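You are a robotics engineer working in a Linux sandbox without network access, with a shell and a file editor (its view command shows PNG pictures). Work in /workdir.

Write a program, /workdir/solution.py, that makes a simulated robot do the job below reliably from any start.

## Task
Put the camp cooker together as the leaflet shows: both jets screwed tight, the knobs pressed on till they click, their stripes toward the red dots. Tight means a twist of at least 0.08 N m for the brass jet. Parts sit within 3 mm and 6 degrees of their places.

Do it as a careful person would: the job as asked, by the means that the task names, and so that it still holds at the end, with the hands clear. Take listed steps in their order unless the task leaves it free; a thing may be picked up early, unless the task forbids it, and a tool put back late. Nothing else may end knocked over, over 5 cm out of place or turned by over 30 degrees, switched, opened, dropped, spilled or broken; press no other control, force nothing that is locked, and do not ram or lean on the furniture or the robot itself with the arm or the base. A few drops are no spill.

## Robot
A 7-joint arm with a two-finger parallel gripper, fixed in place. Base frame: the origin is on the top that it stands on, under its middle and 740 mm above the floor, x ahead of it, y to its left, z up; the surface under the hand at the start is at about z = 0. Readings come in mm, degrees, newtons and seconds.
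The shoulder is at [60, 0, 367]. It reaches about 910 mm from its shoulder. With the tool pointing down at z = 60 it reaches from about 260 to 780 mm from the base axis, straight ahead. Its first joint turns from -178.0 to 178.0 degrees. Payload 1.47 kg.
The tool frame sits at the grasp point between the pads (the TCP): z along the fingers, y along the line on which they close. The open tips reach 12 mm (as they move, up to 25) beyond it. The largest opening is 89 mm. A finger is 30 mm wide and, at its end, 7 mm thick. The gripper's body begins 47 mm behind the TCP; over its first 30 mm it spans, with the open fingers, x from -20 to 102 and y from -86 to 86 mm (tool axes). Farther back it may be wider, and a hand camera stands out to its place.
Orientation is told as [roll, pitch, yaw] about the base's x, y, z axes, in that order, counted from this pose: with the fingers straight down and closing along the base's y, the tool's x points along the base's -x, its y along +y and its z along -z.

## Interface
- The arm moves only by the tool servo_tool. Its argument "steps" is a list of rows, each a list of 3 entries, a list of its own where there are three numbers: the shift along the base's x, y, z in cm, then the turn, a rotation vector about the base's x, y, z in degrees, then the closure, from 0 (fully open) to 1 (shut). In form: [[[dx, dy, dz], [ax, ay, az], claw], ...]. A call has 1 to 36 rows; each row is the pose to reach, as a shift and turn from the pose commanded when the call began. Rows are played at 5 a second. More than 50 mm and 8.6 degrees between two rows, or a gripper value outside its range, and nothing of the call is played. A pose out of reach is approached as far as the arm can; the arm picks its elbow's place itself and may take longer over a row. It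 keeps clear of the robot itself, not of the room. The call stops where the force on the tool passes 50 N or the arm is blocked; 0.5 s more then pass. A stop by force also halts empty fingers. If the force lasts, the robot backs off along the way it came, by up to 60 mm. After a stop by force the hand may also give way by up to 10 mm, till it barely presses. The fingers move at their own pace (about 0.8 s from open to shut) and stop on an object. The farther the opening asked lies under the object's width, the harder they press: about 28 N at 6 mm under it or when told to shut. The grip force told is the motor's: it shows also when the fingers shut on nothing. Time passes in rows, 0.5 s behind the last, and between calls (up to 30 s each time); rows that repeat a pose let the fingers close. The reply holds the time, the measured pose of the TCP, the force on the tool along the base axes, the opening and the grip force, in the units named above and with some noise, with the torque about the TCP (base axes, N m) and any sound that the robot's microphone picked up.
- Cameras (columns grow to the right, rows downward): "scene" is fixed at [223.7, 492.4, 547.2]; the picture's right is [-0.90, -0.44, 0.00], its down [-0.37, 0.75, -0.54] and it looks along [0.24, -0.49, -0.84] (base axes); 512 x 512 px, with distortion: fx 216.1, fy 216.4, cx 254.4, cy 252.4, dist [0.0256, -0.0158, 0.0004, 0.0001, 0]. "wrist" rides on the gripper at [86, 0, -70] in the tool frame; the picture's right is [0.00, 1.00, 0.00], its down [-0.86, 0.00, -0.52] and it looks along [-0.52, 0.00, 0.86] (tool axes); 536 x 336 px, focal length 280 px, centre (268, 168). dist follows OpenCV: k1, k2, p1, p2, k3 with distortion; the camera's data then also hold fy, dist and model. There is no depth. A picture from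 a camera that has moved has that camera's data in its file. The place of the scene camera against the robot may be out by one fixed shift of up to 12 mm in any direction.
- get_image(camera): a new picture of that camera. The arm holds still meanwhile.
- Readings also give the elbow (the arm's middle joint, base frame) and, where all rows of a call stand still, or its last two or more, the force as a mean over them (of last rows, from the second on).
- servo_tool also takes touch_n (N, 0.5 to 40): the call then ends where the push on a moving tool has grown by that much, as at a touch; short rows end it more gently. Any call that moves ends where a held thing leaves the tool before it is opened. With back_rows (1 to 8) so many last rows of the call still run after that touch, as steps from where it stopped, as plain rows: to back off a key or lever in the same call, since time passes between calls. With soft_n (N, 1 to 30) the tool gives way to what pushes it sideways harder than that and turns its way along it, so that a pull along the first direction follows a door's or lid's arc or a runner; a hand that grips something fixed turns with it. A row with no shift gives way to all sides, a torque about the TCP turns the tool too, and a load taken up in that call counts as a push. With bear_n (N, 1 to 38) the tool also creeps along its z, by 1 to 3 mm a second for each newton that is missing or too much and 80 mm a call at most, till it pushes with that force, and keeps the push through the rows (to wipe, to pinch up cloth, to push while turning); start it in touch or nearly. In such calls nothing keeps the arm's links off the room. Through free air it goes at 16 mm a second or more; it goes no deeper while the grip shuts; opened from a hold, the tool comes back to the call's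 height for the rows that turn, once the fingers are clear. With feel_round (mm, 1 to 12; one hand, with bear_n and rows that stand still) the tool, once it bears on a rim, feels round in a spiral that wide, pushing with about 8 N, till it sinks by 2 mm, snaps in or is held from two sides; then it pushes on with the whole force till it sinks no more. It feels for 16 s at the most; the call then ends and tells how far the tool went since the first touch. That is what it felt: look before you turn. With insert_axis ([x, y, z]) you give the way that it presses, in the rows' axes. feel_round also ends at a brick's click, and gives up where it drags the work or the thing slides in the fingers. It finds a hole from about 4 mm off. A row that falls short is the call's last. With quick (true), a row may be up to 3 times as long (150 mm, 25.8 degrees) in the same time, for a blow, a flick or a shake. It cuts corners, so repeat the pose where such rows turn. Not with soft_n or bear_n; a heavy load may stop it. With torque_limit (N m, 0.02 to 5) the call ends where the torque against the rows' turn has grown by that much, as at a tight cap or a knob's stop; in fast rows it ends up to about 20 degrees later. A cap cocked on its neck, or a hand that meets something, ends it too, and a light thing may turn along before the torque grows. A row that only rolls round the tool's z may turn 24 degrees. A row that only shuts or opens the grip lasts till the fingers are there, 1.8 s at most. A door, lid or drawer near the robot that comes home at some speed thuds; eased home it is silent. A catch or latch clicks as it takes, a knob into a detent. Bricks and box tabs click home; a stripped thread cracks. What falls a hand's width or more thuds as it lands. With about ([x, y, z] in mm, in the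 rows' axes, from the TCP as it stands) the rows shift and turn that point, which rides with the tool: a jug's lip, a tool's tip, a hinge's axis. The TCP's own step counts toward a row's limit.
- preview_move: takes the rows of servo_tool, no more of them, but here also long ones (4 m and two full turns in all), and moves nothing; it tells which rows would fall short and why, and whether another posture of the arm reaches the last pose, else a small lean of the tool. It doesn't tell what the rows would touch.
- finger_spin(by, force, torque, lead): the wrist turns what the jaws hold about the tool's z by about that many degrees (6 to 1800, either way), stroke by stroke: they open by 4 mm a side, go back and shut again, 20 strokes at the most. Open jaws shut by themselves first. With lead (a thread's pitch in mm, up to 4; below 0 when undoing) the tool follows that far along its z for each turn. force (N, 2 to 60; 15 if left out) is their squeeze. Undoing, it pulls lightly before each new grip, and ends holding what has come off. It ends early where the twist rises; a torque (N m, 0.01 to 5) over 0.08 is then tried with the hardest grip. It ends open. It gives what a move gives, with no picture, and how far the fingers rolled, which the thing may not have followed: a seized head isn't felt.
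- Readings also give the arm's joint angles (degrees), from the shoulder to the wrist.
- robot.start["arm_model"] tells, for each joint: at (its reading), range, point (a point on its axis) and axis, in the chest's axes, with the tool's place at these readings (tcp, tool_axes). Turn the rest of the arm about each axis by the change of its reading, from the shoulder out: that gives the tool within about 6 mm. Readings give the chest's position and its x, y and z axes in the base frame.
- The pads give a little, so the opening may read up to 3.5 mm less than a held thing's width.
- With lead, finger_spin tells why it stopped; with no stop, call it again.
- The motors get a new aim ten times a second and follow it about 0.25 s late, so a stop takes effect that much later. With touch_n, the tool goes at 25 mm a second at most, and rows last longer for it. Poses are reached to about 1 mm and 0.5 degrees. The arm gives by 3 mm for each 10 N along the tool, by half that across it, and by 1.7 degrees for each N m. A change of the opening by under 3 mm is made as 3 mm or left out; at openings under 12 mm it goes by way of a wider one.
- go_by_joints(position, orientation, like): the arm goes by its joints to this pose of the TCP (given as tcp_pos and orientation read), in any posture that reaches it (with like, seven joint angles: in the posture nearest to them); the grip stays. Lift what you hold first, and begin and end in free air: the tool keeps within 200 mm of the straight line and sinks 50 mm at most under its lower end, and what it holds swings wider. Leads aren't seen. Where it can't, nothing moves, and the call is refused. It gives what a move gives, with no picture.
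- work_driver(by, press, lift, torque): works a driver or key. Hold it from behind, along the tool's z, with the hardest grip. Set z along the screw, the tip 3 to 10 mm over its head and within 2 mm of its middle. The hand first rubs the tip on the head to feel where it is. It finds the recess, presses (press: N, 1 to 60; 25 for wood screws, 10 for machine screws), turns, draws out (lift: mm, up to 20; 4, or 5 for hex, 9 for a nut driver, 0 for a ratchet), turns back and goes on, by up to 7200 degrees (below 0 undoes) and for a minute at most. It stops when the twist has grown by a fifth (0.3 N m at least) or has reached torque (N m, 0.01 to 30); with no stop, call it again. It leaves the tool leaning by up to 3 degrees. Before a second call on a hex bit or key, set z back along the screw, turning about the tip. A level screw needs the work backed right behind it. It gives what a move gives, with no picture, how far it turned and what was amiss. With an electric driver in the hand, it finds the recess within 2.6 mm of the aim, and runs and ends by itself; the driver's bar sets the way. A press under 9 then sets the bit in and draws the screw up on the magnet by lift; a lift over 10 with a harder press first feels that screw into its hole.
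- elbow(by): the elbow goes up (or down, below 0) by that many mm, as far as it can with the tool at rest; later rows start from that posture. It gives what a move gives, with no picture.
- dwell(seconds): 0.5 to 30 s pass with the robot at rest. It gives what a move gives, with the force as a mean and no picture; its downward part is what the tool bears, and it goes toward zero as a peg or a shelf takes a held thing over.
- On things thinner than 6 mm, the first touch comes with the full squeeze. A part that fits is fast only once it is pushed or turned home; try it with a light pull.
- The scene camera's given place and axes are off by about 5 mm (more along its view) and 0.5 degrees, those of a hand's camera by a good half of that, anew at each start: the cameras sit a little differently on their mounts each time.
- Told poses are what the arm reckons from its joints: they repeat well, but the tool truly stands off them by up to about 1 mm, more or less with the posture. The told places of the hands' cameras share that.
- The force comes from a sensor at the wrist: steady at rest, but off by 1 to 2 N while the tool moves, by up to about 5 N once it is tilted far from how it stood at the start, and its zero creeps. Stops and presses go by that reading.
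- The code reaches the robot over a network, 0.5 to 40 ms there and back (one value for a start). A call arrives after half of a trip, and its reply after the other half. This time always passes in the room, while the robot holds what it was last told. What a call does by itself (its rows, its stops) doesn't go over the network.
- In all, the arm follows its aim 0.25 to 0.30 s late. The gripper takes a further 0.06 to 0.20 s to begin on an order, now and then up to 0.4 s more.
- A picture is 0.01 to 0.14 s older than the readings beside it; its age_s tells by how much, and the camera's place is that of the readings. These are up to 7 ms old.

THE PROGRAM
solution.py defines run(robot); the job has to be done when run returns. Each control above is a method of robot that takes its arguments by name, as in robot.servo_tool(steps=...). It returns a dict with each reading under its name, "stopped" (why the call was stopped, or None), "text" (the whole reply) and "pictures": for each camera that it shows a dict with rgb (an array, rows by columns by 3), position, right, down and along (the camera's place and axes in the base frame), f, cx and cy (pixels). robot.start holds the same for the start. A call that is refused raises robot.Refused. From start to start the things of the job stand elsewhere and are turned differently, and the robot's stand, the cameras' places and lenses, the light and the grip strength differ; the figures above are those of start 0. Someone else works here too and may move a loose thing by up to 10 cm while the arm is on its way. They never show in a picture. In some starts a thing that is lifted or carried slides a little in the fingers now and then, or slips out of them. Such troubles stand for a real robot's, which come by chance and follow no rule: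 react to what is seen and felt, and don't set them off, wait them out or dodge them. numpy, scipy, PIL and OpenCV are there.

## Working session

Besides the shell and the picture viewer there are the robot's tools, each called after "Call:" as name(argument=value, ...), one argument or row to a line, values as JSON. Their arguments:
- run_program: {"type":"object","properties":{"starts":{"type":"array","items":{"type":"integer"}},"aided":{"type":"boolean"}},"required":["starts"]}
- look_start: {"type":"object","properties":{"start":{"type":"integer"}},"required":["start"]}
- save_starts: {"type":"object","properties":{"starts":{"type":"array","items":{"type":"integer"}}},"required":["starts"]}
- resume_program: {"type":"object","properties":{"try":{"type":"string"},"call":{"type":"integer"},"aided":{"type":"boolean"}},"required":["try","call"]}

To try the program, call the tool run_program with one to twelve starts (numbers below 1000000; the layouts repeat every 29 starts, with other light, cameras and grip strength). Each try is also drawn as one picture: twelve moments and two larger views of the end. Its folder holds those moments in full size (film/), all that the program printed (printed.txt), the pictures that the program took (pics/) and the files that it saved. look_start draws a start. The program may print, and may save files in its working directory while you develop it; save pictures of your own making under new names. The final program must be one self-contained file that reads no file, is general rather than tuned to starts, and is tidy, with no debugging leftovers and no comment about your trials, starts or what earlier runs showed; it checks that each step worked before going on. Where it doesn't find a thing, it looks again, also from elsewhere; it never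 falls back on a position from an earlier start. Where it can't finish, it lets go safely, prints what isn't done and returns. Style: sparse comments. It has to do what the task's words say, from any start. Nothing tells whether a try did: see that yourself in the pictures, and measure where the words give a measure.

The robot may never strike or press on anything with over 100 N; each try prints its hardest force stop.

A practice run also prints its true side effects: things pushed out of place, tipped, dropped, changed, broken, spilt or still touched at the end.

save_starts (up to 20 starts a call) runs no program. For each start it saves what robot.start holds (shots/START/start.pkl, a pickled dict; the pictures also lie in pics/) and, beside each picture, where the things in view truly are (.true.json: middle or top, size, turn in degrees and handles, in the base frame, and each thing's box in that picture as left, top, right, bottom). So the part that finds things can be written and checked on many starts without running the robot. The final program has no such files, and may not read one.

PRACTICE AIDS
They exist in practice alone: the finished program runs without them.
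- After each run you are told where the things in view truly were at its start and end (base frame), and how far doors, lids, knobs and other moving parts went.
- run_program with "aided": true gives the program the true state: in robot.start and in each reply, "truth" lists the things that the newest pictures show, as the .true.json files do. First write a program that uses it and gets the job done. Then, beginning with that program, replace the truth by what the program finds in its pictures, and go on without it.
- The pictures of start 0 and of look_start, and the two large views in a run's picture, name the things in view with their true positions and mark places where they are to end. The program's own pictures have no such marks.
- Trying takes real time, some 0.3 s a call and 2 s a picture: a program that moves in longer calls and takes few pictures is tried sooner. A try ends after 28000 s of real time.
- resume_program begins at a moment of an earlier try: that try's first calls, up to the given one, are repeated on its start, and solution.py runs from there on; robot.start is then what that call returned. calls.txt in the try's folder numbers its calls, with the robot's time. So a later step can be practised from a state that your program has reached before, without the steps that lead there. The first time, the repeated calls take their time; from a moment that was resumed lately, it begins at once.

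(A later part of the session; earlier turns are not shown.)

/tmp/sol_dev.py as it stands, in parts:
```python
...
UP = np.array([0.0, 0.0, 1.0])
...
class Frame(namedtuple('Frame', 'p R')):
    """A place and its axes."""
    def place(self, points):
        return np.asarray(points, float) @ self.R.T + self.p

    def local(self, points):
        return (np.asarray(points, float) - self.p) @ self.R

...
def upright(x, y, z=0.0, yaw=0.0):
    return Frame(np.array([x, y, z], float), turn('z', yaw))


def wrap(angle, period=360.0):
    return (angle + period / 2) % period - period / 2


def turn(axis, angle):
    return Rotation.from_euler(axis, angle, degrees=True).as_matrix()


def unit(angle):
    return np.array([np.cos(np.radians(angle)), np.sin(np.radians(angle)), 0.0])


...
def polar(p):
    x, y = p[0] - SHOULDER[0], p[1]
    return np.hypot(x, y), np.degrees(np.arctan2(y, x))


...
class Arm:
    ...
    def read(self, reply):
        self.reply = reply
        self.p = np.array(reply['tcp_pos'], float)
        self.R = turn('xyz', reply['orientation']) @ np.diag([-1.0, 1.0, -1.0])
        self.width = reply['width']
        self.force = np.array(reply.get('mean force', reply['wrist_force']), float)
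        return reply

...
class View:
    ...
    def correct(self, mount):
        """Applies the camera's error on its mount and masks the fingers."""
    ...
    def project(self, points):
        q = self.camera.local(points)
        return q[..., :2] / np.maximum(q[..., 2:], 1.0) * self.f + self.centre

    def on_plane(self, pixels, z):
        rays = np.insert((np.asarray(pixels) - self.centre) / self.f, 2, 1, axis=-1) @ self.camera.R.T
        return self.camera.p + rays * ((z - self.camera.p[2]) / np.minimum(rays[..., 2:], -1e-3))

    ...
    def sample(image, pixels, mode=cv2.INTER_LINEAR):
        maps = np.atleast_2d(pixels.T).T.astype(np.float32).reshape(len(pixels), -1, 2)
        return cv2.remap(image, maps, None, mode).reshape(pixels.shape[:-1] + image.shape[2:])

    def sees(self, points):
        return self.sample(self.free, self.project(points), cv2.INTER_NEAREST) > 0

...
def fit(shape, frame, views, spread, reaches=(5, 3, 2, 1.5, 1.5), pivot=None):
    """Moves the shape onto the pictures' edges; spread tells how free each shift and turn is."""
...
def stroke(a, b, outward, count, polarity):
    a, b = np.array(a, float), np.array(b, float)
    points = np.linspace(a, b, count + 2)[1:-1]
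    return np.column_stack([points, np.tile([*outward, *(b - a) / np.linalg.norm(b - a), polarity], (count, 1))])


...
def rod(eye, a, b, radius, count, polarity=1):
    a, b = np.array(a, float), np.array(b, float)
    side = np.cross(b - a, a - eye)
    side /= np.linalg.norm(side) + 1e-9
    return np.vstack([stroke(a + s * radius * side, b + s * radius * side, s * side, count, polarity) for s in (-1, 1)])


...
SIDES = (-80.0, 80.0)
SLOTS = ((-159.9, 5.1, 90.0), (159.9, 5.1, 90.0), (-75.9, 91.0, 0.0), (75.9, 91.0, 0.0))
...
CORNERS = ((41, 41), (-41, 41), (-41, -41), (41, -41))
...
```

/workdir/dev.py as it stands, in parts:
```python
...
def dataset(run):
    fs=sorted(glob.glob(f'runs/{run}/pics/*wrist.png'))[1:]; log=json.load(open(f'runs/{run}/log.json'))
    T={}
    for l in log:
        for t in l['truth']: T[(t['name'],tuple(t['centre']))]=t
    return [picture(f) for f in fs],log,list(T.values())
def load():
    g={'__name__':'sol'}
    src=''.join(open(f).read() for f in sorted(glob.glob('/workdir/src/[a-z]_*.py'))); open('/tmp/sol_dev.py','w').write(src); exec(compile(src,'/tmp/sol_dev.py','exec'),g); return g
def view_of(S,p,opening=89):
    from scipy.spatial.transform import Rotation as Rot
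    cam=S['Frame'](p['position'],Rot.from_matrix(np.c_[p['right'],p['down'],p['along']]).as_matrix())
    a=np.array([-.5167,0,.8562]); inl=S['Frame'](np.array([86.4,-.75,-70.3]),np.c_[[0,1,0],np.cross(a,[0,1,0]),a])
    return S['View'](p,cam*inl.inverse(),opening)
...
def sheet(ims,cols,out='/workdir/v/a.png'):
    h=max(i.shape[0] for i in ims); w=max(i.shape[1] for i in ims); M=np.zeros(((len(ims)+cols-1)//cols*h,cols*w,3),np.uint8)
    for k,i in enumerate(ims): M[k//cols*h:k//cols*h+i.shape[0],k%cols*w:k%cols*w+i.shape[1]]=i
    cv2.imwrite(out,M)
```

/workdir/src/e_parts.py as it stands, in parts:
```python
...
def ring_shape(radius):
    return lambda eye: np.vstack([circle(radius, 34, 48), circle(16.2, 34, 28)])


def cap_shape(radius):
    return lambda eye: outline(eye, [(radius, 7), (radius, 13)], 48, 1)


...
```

View /workdir/v/a.png

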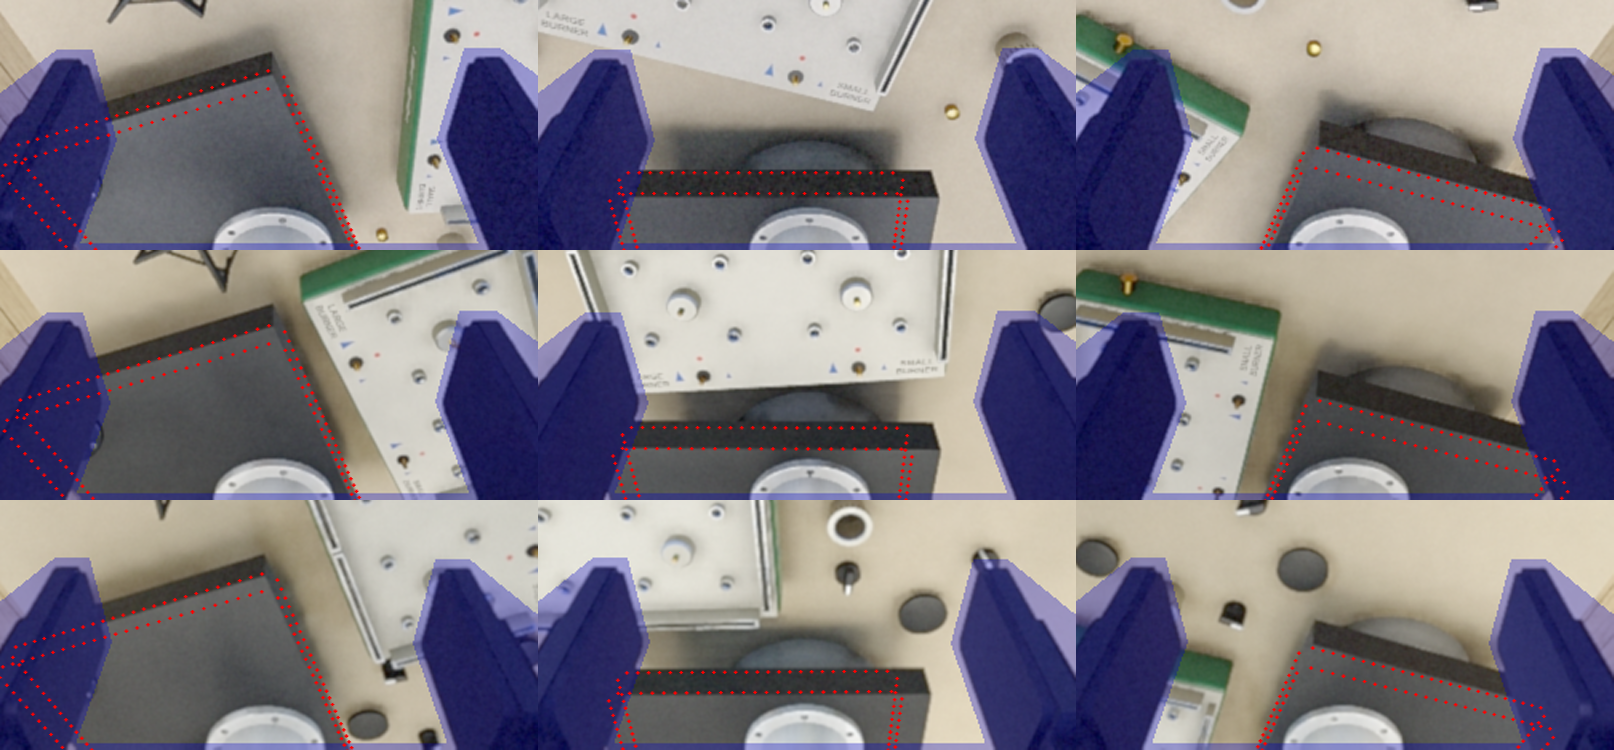

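```bash
cd /workdir && cat > /tmp/t.py <<'E'
import sys; sys.path.insert(0,'/workdir')
from dev import *
import pickle
S=load(); globals().update({k:v for k,v in S.items() if k[0]!='_'}); cal=pickle.load(open('cal.pkl','rb'))
P,log,T=dataset('009_start1'); V=[view_of(S,p) for p in P]
for v in V: v.correct(cal['009_start1'][0])
px=lambda u,v:np.array([100+u/1.6,180+v/1.6])
for a,b,c in (((400,197),(243,146),(275,72)),((395,171),(244,121),(272,52))):
    r=least_squares(lambda X:np.r_[V[7].project(X)-px(*a),V[9].project(X)-px(*b)],[140,-100,80.]); print(r.x,r.fun,V[5].on_plane(px(*c),r.x[2]))
print(V[7].on_plane(px(280,141),0),V[9].on_plane(px(300,118),0), V[5].on_plane(px(110,122),r.x[2]+27))
for s in range(20):
    tr=json.load(open(glob.glob(f'shots/{s}/pics/*scene.true.json')[0])); tr=tr if isinstance(tr,list) else tr['truth'] if 'truth' in tr else list(tr.values())[0]
    c=[t for t in tr if t['name']=='cooker case'][0]; f=upright(*c['centre'][:2],0,c['yaw'])*upright(-6.6,2.8)
    print(s,round(f.yaw),'spin',[tuple(int(x) for x in polar(f.place([x,-85,0]))) for x in SIDES],'stud',[int(polar(f.place([x,9,0]))[0]) for x in SIDES],'slots',[int(polar(f.place([x,y,0]))[0]) for x,y,_ in SLOTS],'minx',f.place([[-172,-105,0],[172,-105,0],[172,105,0]])[:,0].min().round())
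E
python3 /tmp/t.py
```

```text
[ 135.03 -129.86  101.39] [-0.16  0.3  -0.15 -0.28] [141.26 215.06 101.39]
[ 136.59 -132.02   71.64] [-0.26  0.48 -0.24 -0.45] [138.85 215.2   71.64]
[106.35 -13.03  -0.  ] [ 56.69 -92.71   0.  ] [-19.07 211.54  98.64]Traceback (most recent call last):
  File "/tmp/t.py", line 13, in <module>
    c=[t for t in tr if t['name']=='cooker case'][0]; f=upright(*c['centre'][:2],0,c['yaw'])*upright(-6.6,2.8)
                  ^^
TypeError: 'float' object is not iterable
```

```bash
cd /workdir && ls shots/0/pics; head -c 400 shots/0/pics/*scene.true.json; cat >> dev.py <<'E'
def shot_truth(s):
    T={}
    for f in glob.glob(f'/workdir/shots/{s}/pics/*.true.json'):
        j=json.load(open(f)); j=[v for v in j.values() if isinstance(v,list) and v and isinstance(v[0],dict)][0]
        for t in j: T[t['name'],tuple(t['centre'])]=t
    return list(T.values())
E
cat > /tmp/t.py <<'E'
import sys; sys.path.insert(0,'/workdir')
from dev import *
S=load(); globals().update({k:v for k,v in S.items() if k[0]!='_'})
print()
for s in range(20):
    tr=shot_truth(s) if s>9 else dataset(f'009_start{s}')[2]
    c=[t for t in tr if t['name']=='cooker case'][0]; f=upright(*c['centre'][:2],0,c['yaw'])*upright(-6.6,2.8)
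    gap=lambda p:np.hypot(max(p[0]-137,0),max(-130-p[1],p[1]-213,0))
    print(s,len(tr),round(f.yaw),'spin',[(*[int(x) for x in polar(f.place([x,-85,0]))],int(gap(f.place([x,-85,0])))) for x in SIDES],'stud',[int(polar(f.place([x,9,0]))[0]) for x in SIDES],'slots',[int(polar(f.place([x,y,0]))[0]) for x,y,_ in SLOTS],
      [(t['name'][-8:],int(t['centre'][0]),int(t['centre'][1]),int(gap(t['centre'])-t['size'][0]/2)) for t in tr if gap(t['centre'])-t['size'][0]/2<40 and t['name'] not in('cooker case',)])
E
python3 /tmp/t.py
```

```text
000_scene.json
000_scene.png
000_scene.true.json
000_wrist.json
000_wrist.png
000_wrist.true.json
{"time_s": 0.0, "things": [{"name": "cooker case", "centre": [272.0, 111.0, 39.0], "size": [356.0, 210.0, 77.0], "yaw": -98.0, "tilt": 0, "foot_top_z": [0.0, 77.0], "box": [235, 196, 357, 322]}, {"name": "drip dish", "centre": [69.0, 416.0, 7.0], "size": [89.0, 89.0, 14.0], "yaw": -103.0, "tilt": 0, "foot_top_z": [0.0, 14.0], "box": [319, 373, 365, 427]}, {"name": "large burner ring", "centre": [5
0 19 -98 spin [(252, 55, 65), (130, 22, 43)] stud [306, 216] slots [366, 202, 363, 296] [('rner cap', 179, -181, 37)]
1 19 -107 spin [(289, 34, 160), (191, 3, 113)] stud [355, 281] slots [408, 269, 419, 362] [('rass jet', 161, -166, 35)]
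2 16 -95 spin [(189, 38, 70), (139, -16, 56)] stud [265, 232] slots [310, 251, 337, 313] [('ner ring', 72, -192, 35)]
3 19 -97 spin [(345, 44, 171), (241, 20, 149)] stud [410, 327] slots [464, 306, 472, 407] []
4 19 -101 spin [(316, 60, 101), (173, 42, 50)] stud [358, 241] slots [425, 201, 406, 313] []
5 19 -86 spin [(169, 40, 51), (148, -19, 63)] stud [251, 237] slots [290, 265, 327, 317] []
6 19 -94 spin [(201, 47, 60), (126, -5, 48)] stud [270, 220] slots [321, 231, 338, 302] []
7 19 92 spin [(342, 20, 243), (422, 41, 247)] stud [255, 355] slots [236, 421, 187, 305] [('rner cap', 159, -140, -4)]
8 19 -91 spin [(228, 46, 81), (155, 1, 78)] stud [300, 249] slots [348, 255, 369, 331] []
9 19 -89 spin [(214, 48, 65), (145, 0, 68)] stud [286, 239] slots [334, 248, 356, 321] []
10 16 -102 spin [(225, 19, 135), (196, -24, 102)] stud [309, 289] slots [344, 307, 385, 370] [(' support', 177, 283, 35)]
11 16 -89 spin [(287, 57, 82), (177, 27, 80)] stud [348, 265] slots [405, 248, 409, 345] []
12 15 -90 spin [(250, 58, 55), (142, 21, 55)] stud [310, 232] slots [367, 224, 372, 313] []
13 16 -88 spin [(336, 49, 146), (242, 23, 145)] stud [405, 332] slots [456, 315, 470, 412] [('ner ring', 151, -168, 18)]
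14 16 -95 spin [(209, 37, 89), (156, -12, 75)] stud [285, 249] slots [329, 264, 358, 331] []
15 16 -94 spin [(158, 34, 54), (139, -30, 42)] stud [239, 227] slots [278, 257, 314, 306] [(' support', 137, 262, 4)]
16 16 -91 spin [(203, 45, 64), (139, -5, 61)] stud [276, 233] slots [323, 246, 346, 314] []
17 16 -83 spin [(275, 37, 140), (237, 2, 160)] stud [359, 331] slots [393, 341, 434, 413] [(' support', 159, 262, 8), ('gas knob', 190, -71, 38)]
18 16 -89 spin [(325, 47, 144), (236, 19, 145)] stud [395, 326] slots [445, 313, 462, 407] [('ner ring', 170, -142, 8)]
19 16 -93 spin [(221, 47, 72), (141, 1, 64)] stud [290, 234] slots [341, 240, 358, 317] []
```

```bash
cd /workdir
cat > t_fuse.py <<'E'
from dev import *
import pickle,time
S=load(); globals().update({k:v for k,v in S.items() if k[0]!='_'}); cal=pickle.load(open('cal.pkl','rb'))
def fuse(V,z):
    X,Y=np.meshgrid(np.arange(-150,850,2.),np.arange(-750,750,2.),indexing='ij'); P=np.stack([X,Y,X*0+z],-1); tot=0;W=1e-9
    for v in V:
        u=v.project(P); d=P-v.camera.p; w=v.sample(v.free,u)*(d[...,2]**2/(d**2).sum(-1))**4/(d**2).sum(-1)*1e5
        tot=tot+np.log(v.sample(v.rgb,u)+8)*w[...,None]; W=W+w
    return tot/W[...,None]
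ims=[]
for st in (3,7):
    P,log,T=dataset(f'009_start{st}'); V=[view_of(S,p) for p in P]
    for v in V: v.correct(cal[f'009_start{st}'][0])
    t=time.time(); F=fuse(V,8); print(time.time()-t); G=fuse(V,88)
    y=(F[...,0]+F[...,1])/2-F[...,2]; g=G[...,1]-(G[...,0]+G[...,2])/2
    ims+=[np.clip(np.exp(F)[::-1,::-1,::-1],0,255).astype(np.uint8),np.clip(np.exp(G)[::-1,::-1,::-1],0,255).astype(np.uint8),np.dstack([np.clip(y*200+60,0,255)]*3)[::-1,::-1].astype(np.uint8),np.dstack([np.clip(g*400+40,0,255)]*3)[::-1,::-1].astype(np.uint8)]
sheet(ims[:4]+ims[4:7:2],2)
E
python3 t_fuse.py
```

```text
0.4959697723388672
0.4902646541595459
```

View /workdir/v/a.png

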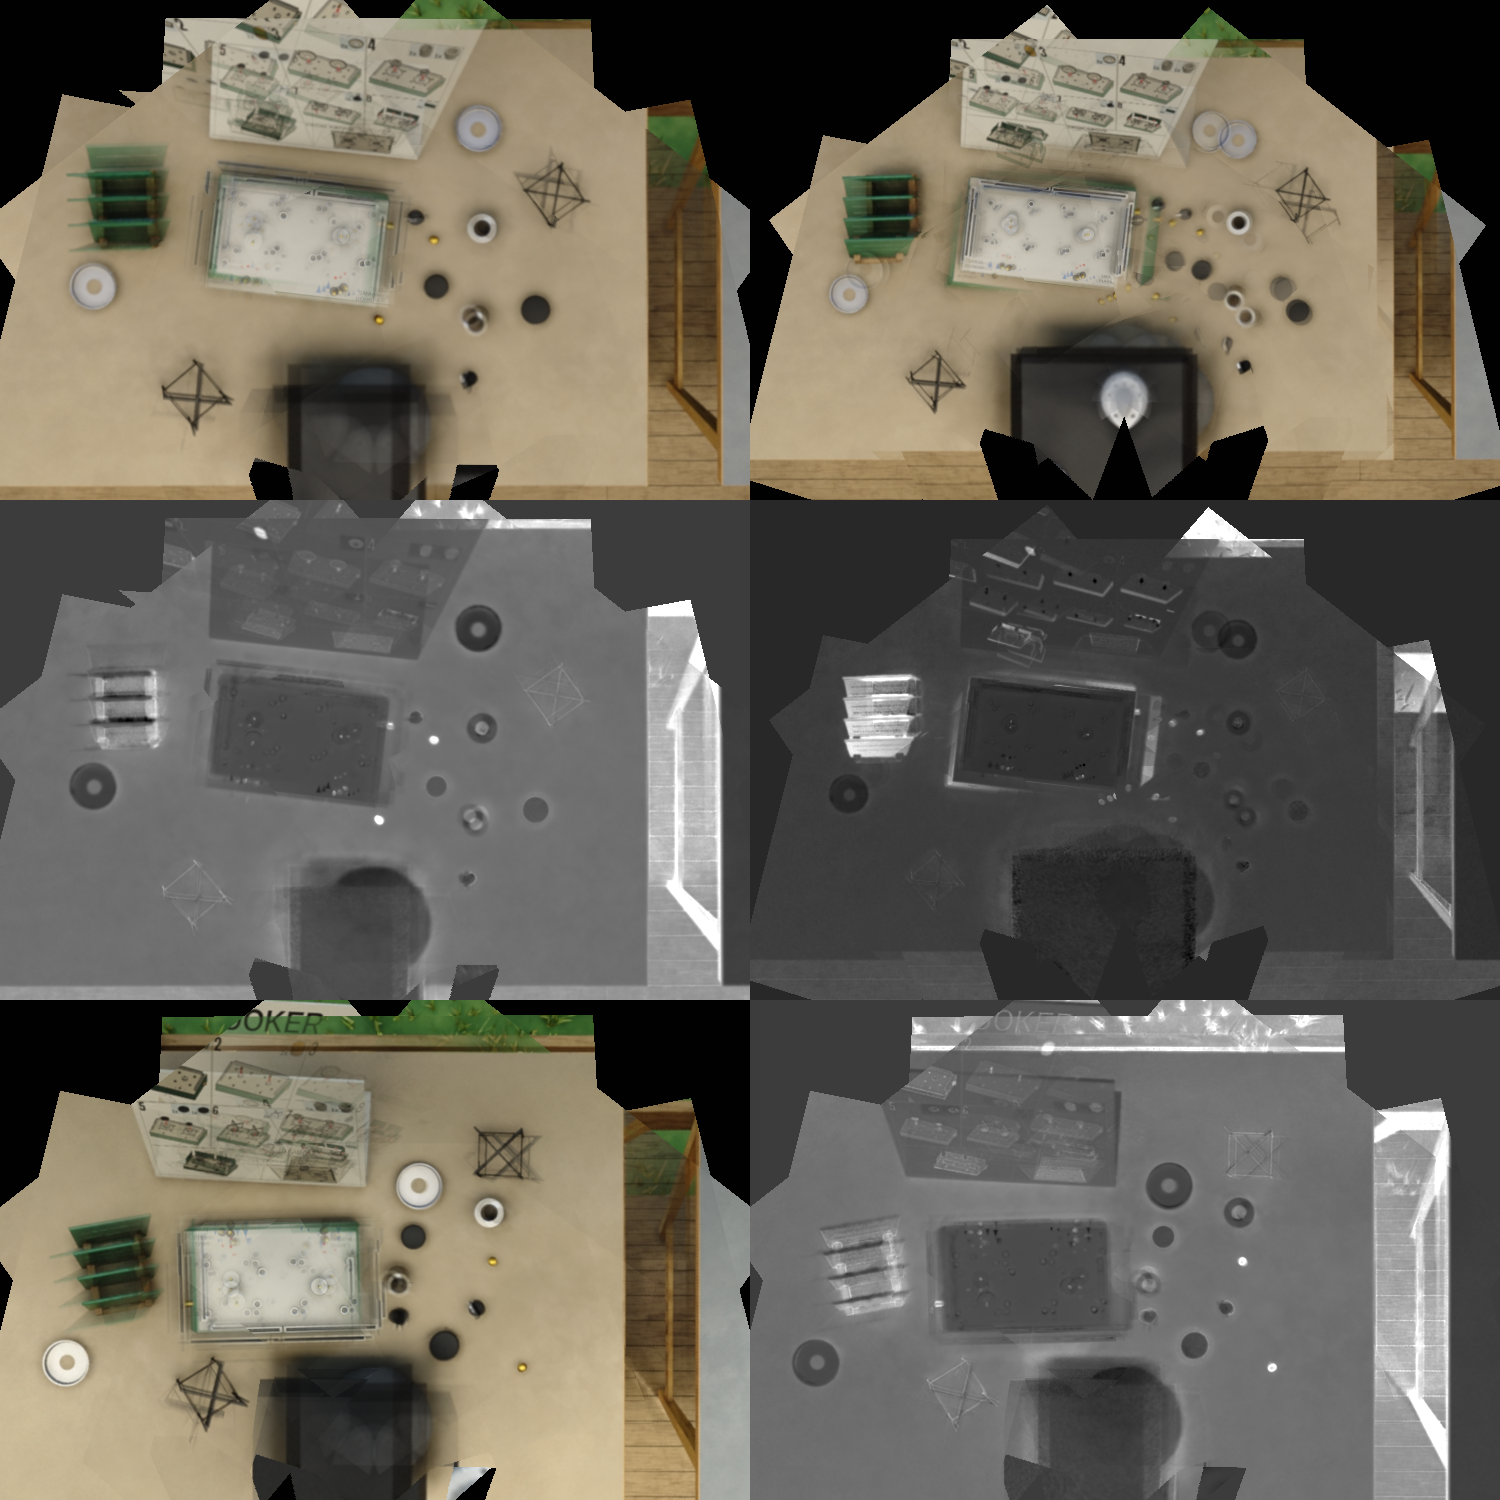

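```bash
cd /workdir && cat >> src/e_parts.py <<'E'


def shield_shape(eye):
    """The top bead, and the upright edge that faces the eye."""
    rows = [rod(eye, (-70, 0, 82), (70, 0, 82), 3, 24, 0)]
    for end in (-70, 70):
        facing = (eye[0] - end) * end > 0
        for y in (-1.8, 1.8):
            z = 82 + (-2.4 if facing else 2.4)
            rows.append(stroke((end, y - 0.6, z), (end, y + 0.6, z), (np.sign(end), 0, 0), 3, 0))
        if facing:
            rows.append(rod(eye, (end, 0, 0), (end, 0, 76), 0.8, 10, 0))
    return np.vstack(rows)


def spokes(inside, outside, count=12):
    return [(inside * unit(a), outside * unit(a)) for a in np.arange(count) * 360 / count]


def flanks(a, b, width, count):
    side = np.cross(np.subtract(b, a), UP)
    side *= width / np.linalg.norm(side)
    return [(p, p + s * side) for p in np.linspace(a, b, count) for s in (-1, 1)]


# A sketch finds a thing from above: at a height, a tint is stronger at the first point of each pair.
Sketch = namedtuple('Sketch', 'tint contrast height pairs yaws')
# A hold: the fingertips' place on the part (lowest corner's height), the tool's heading there, the part's
# width there, and how far the fingers shift along the part when the tool leans.
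Hold = namedtuple('Hold', 'x y tips heading width shift')
# symmetry is the least turn that leaves the part the same; entry is how far it travels down into its seat.
Kind = namedtuple('Kind', 'name shape half height symmetry entry holds sketch')


def ring(name, radius):
    return Kind(name, ring_shape(radius + 0.05), (radius,), 34, 0, 12.5, [Hold(0, 0, 19, 0, 2 * radius, 0)],
                Sketch('pale', 0.1, 34, spokes(radius - 3, radius + 4) + spokes(19, 12, 8), [0]))


def cap(name, radius):
    return Kind(name, cap_shape(radius - 0.1), (radius,), 15, 0, 7, [Hold(0, 0, 3.5, 0, 2 * radius, 6)],
                Sketch('dark', 0.5, 11, spokes(radius - 3, radius + 4), [0]))


JET = Kind('brass jet', jet_shape, (8,), 13, 0, 8, [Hold(0, 0, 2.5, 0, 16, 8)], Sketch('yellow', 0.4, 7, spokes(3, 14, 8), [0]))
DISH = Kind('drip dish', dish_shape, (45,), 14, 0, 14, [Hold(0, y, 4.5, 0, 5, 0) for y in (42.5, -42.5)],
            Sketch('pale', 0.1, 4, spokes(21, 10) + spokes(36, 54), [0]))
RINGS = ring('large burner ring', 27), ring('small burner ring', 22)
CAPS = cap('large burner cap', 29), cap('small burner cap', 24)
SUPPORT = Kind('pan support', support_shape, (45, 45), 62, 90, 8, [Hold(0, 0, 48, 0, 37, 0)],
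               Sketch('dark', 0.4, 58, [pair for x, y in CORNERS for pair in flanks((x / 3, y / 3, 0), (x * 0.8, y * 0.8, 0), 9, 3)],
                      range(0, 90, 5)))
KNOB = Kind('gas knob', knob_shape, (15,), 25, 360, 9, [Hold(0, 0, 11.3, heading, 10, 8) for heading in (0, 180)],
            Sketch('dark', 0.5, 9, spokes(10, 22), [0]))
SHIELD = Kind('wind shield', shield_shape, (70, 3), 85, 180, 18, [Hold(0, 0, 62, 0, 6, 0)],
              Sketch('green', 0.1, 88, flanks((-64, 0, 0), (64, 0, 0), 8, 8) + spokes(66, 78, 2) * 2, range(0, 180, 3)))
LEAFLET = Sketch('pale', 0.08, 2, [(p + [0, 6, 0], p - [0, 6, 0]) for p in np.linspace((-200, 0, 0), (200, 0, 0), 14)]
                 + [(np.array([s * 200, 8, 0]), np.array([s * 222, 8, 0])) for s in (-1, 1)] * 2, np.arange(-130, -49, 1.5))
E
cat > src/f_find.py <<'E'


# ---------------------------------------------------------------- finding things

class TopView:
    """Pictures laid together on level planes, as if seen from straight above."""
    CELL, RIM = 2.0, 115

    def __init__(self, views, low, high):
        self.views, self.planes = views, {}
        self.points = np.stack(np.meshgrid(*(np.arange(a, b, self.CELL) for a, b in zip(low, high)), indexing='ij'), -1)

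    def tints(self, z):
        if z not in self.planes:
            points, total, weights = np.insert(self.points, 2, z, axis=-1), 0.0, 1e-12
            for view in self.views:
                pixels, rays = view.project(points), points - view.camera.p
                weight = view.sample(view.free, pixels) * 1e5 * rays[..., 2] ** 8 / (rays ** 2).sum(-1) ** 5
                total, weights = total + np.log(view.sample(view.rgb, pixels) + 8) * weight[..., None], weights + weight
            red, green, blue = np.where(weights > 1e-6, np.moveaxis(total, -1, 0) / weights, np.nan).astype(np.float32)
            yellow = (red + green) / 2 - blue
            self.planes[z] = {'dark': -green, 'yellow': yellow, 'pale': -yellow,
                              'green': (np.exp(green) - np.exp(red)) / np.exp(np.nanpercentile(green, 70))}
        return self.planes[z]

    def peaks(self, sketch, count, allowed=None):
        """The places that are most like the sketch, as (score, frame)."""
        tint = np.pad(self.tints(sketch.height)[sketch.tint] / sketch.contrast, self.RIM, constant_values=np.nan)
        rows, columns = self.points.shape[:2]
        best, yaws = np.full((rows, columns), -1, np.float32), np.zeros((rows, columns))
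        for yaw in sketch.yaws:
            score = np.zeros_like(best)
            for (i, j, _), (k, m, _) in np.round(np.array(sketch.pairs) @ turn('z', yaw).T / self.CELL).astype(int) + self.RIM:
                score += cv2.patchNaNs(np.clip(tint[i:i + rows, j:j + columns] - tint[k:k + rows, m:m + columns], -1, 1), 0)
            score = cv2.GaussianBlur(score / len(sketch.pairs), (0, 0), 0.7)
            yaws[score > best] = yaw
            best = np.maximum(best, score)
        if allowed is not None:
            best[~allowed] = -1
        found = []
        while len(found) < count and best.max() > 0.3:
            i, j = np.unravel_index(best.argmax(), best.shape)
            found.append((float(best[i, j]), upright(*self.points[i, j], 0, yaws[i, j])))
            best[max(i - 12, 0):i + 13, max(j - 12, 0):j + 13] = -1
        return found


def best_views(views, point, count=3):
    rays = np.array([point - view.camera.p for view in views])
    merit = [view.sees(point[None])[0] * ray[2] ** 4 / (ray @ ray) ** 3 for view, ray in zip(views, rays)]
    return [views[i] for i in np.argsort(merit)[::-1][:count] if merit[i] > 0.3 * max(merit)]


def measure(kind, frame, views, reaches=(4, 3, 2, 1.5)):
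    """Fits a part that stands about at the frame."""
    spread = (5, 5, 0, 0, 0, 5 if kind.symmetry else 0)
    return fit(kind.shape, frame, views, spread, reaches)


def stripe_yaw(frame, views):
    """The way that a knob's white stripe points."""
    yaws = np.arange(0, 360, 5)
    points = frame.p + np.array([[r * unit(yaw) + 25 * UP for r in (5, 8, 11)] for yaw in yaws])
    rim = frame.p + np.array([[r * unit(yaw + a) + 25 * UP for r, a in ((8, 180), (9, 35), (9, -35))] for yaw in yaws])
    light = sum(np.log(view.sample(view.rgb, view.project(points)).min(-1) + 20).mean(1)
                - np.log(view.sample(view.rgb, view.project(rim)).min(-1) + 20).mean(1) for view in views)
    return yaws[light.argmax()]


Part = namedtuple('Part', 'kind frame')


def find_parts(top, wanted, allowed):
    """Up to the wanted number of each kind, from the surest down."""
    candidates = []
    for kind in {kind.name: kind for kind in wanted}.values():
        for score, frame in top.peaks(kind.sketch, wanted.count(kind) + 4, allowed):
            views = best_views(top.views, frame.p + kind.height * UP)
            if not views:
                continue
            if kind is KNOB:
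                frame = upright(*frame.p, stripe_yaw(frame, views))
            frame, share = measure(kind, frame._replace(p=frame.p + 6 * UP * (kind is SHIELD)), views)
            if score > 0.45 and share > 0.4:
                candidates.append((score * share, Part(kind, frame)))
    parts, wanted = [], list(wanted)
    for _, part in sorted(candidates, key=lambda c: -c[0]):
        apart = all(np.linalg.norm((part.frame.p - p.frame.p)[:2]) > max(min(part.kind.half), min(p.kind.half), 20) for p in parts)
        if apart and part.kind in wanted:
            wanted.remove(part.kind)
            parts.append(part)
    return parts
E
sed -i 's/^Kind = namedtuple(.*/class Kind:\n    def __init__(self, name, shape, half, height, symmetry, entry, holds, sketch):\n        self.name, self.shape, self.half, self.height = name, shape, half, height\n        self.symmetry, self.entry, self.holds, self.sketch = symmetry, entry, holds, sketch/' src/e_parts.py
cat > t_find.py <<'E'
from dev import *
import pickle,time
S=load(); globals().update({k:v for k,v in S.items() if k[0]!='_'}); cal=pickle.load(open('cal.pkl','rb'))
ALL=[JET]*2+[DISH]*2+list(RINGS)+list(CAPS)+[SUPPORT]*2+[KNOB]*2+[SHIELD]*4
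for st in map(int,sys.argv[1:]):
    P,log,T=dataset(f'009_start{st}'); V=[view_of(S,p) for p in P]; case=Frame(*cal[f'009_start{st}'][1])
    for v in V: v.correct(cal[f'009_start{st}'][0])
    t0=time.time(); top=TopView(V,(-150,-750),(850,750)); q=case.local(np.insert(top.points,2,0,axis=-1)); x,y=top.points.transpose(2,0,1)
    allowed=~((abs(q[...,0])<186)&(abs(q[...,1])<110))&~((x<130)&(y>-125)&(y<210))
    lf=top.peaks(LEAFLET,2,allowed&(x>400)); l=[t for t in T if 'leaflet' in t['name']][0]
    print(st,'leaflet',[(round(s,2),upright(*l['centre'][:2],0,l['yaw']).local(f.p)[:2].round(),float(f.yaw.round()-l['yaw'])) for s,f in lf])
    q=lf[0][1].local(np.insert(top.points,2,0,axis=-1)); allowed&=~((abs(q[...,0])<212)&(q[...,1]>0))
    parts=find_parts(top,ALL,allowed); out=[]
    for p in parts:
        t=min([t for t in T if t['name']==p.kind.name],key=lambda t:np.hypot(*(p.frame.p-t['centre'])[:2]))
        d=np.hypot(*(p.frame.p-t['centre'])[:2]); a=wrap(p.frame.yaw-t['yaw']-90*(p.kind is KNOB),p.kind.symmetry) if p.kind.symmetry else 0
        if d>2.5 or abs(a)>3: out.append((p.kind.name,round(d,1),round(a)))
    print('  ',len(parts),round(time.time()-t0,1),out,[k.name for k in set(ALL) if ALL.count(k)>sum(p.kind is k for p in parts)])
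E
(python3 t_find.py 0 1 2 3 4 > /tmp/a & python3 t_find.py 5 6 7 8 9 > /tmp/b; wait); cat /tmp/a /tmp/b | sed 's/np.float64//g'
```

```text
0 leaflet [(1.0, array([  8., -96.]), 0.0), (0.9, array([-161.,  -95.]), 0.0)]
   16 8.8 [] []
1 leaflet [(1.0, array([ -1., -97.]), -1.0), (0.74, array([-35., -98.]), -1.0)]
   16 8.8 [('gas knob', (1.4), 3), ('gas knob', (2.2), 37)] []
5 leaflet [(1.0, array([ -3., -96.]), 0.0), (0.73, array([-38., -96.]), 0.0)]
   16 8.9 [('brass jet', (3.7), 0), ('large burner ring', (3.0), 0), ('small burner cap', (2.9), 0), ('gas knob', (3.0), 8), ('drip dish', (2.5), 0), ('small burner ring', (3.9), 0), ('brass jet', (2.5), 0), ('gas knob', (3.0), -1), ('wind shield', (3.8), 0), ('pan support', (4.4), 0), ('wind shield', (3.8), 1), ('wind shield', (3.6), 0)] []
6 leaflet [(1.0, array([ -1., -96.]), 0.0), (0.76, array([-70., -98.]), 0.0)]
   16 9.0 [('gas knob', (0.6), -5), ('gas knob', (1.3), -14), ('wind shield', (3.4), 0), ('wind shield', (3.4), 1), ('wind shield', (2.5), 0), ('wind shield', (3.1), 1)] []
7 leaflet [(1.0, array([ -6., -96.]), -1.0), (0.98, array([ 32., 182.]), 3.0)]
   16 8.6 [('gas knob', (0.4), 6), ('wind shield', (2.5), 0), ('wind shield', (3.0), 0), ('gas knob', (1.0), 33)] []
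8 leaflet [(1.0, array([ -4., -98.]), 0.0), (0.82, array([ 68., -96.]), 2.0)]
   16 8.2 [('gas knob', (1.1), -39)] []
9 leaflet [(1.0, array([ -4., -96.]), 0.0), (1.0, array([ 43., 175.]), -2.0)]
   16 8.1 [('wind shield', (2.7), 0), ('gas knob', (1.8), 27), ('gas knob', (4.2), 28)] []Traceback (most recent call last):
  File "/workdir/t_find.py", line 10, in <module>
    lf=top.peaks(LEAFLET,2,allowed&(x>400)); l=[t for t in T if 'leaflet' in t['name']][0]
                                               ~~~~~~~~~~~~~~~~~~~~~~~~~~~~~~~~~~~~~~~~^^^
IndexError: list index out of range
```

```bash
cd /workdir && python3 - <<'E'
p='/workdir/src/f_find.py'; s=open(p).read()
i=s.index('def measure'); j=s.index('Part = namedtuple')
s=s[:i]+'''def measure(kind, frame, views, reaches=(4, 3, 2, 1.5)):
    """Fits a part that stands about at the frame; a knob is tried in all directions."""
    spread = (5, 5, 0, 0, 0, 8 if kind.symmetry else 0)
    turns = range(0, 360, 20) if kind is KNOB else [0]
    fits = [fit(kind.shape, frame * upright(0, 0, 0, yaw), views, spread, reaches) for yaw in turns]
    return max(fits, key=lambda f: f[1] + (stripe_light(f[0], views) if kind is KNOB else 0))


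def stripe_light(frame, views):
    """About 1 where the knob's white stripe shows, and 0 where it doesn't."""
    points = frame.place([[(x, 0, 25) for x in (4, 7.5, 11)], [(x, 0, 25) for x in (-4, -7.5, -11)]])
    lit, plain = np.mean([np.log(view.sample(view.rgb, view.project(points)).min(-1) + 20) for view in views], axis=0)
    return float(np.clip(lit - plain.mean(), 0, 1.2).mean())


'''+s[j:]
s=s.replace('''            if kind is KNOB:
                frame = upright(*frame.p, stripe_yaw(frame, views))
''','')
open(p,'w').write(s)
p='/workdir/t_find.py'; s=open(p).read()
s=s.replace("allowed&(x>400)); l=[t for t in T if 'leaflet' in t['name']][0]","allowed&(x>400)&(x<680)); l=[t for t in T+shot_truth(st) if 'leaflet' in t['name']][0]").replace("min([t for t in T if","min([t for t in T+shot_truth(st) if").replace("d>2.5 or abs(a)>3","d>4 or abs(a)>4")
open(p,'w').write(s)
E
(python3 t_find.py 0 1 2 3 4 > /tmp/a & python3 t_find.py 5 6 7 8 9 > /tmp/b; wait); cat /tmp/a /tmp/b | sed 's/np.float64//g'
```

```text
0 leaflet [(1.0, array([  8., -96.]), 0.0), (0.9, array([-161.,  -95.]), 0.0)]
   16 10.0 [] []
1 leaflet [(1.0, array([ -1., -97.]), -1.0), (0.74, array([-35., -98.]), -1.0)]
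   16 9.8 [] []
5 leaflet [(1.0, array([ -3., -96.]), 0.0), (0.73, array([-38., -96.]), 0.0)]
   16 9.8 [('pan support', (4.4), 0)] []
6 leaflet [(1.0, array([ -1., -96.]), 0.0), (0.76, array([-70., -98.]), 0.0)]
   16 9.9 [] []
7 leaflet [(1.0, array([ -6., -96.]), -1.0), (0.72, array([-36., -96.]), -1.0)]
   16 9.3 [] []
8 leaflet [(1.0, array([ -4., -98.]), 0.0), (0.82, array([ 68., -96.]), 2.0)]
   16 9.4 [] []
9 leaflet [(1.0, array([ -4., -96.]), 0.0), (0.81, array([ 44., -96.]), 2.0)]
   16 9.1 [] []Traceback (most recent call last):
  File "/workdir/t_find.py", line 10, in <module>
    lf=top.peaks(LEAFLET,2,allowed&(x>400)&(x<680)); l=[t for t in T+shot_truth(st) if 'leaflet' in t['name']][0]
                                                       ~~~~~~~~~~~~~~~~~~~~~~~~~~~~~~~~~~~~~~~~~~~~~~~~~~~~~~~^^^
IndexError: list index out of range
```

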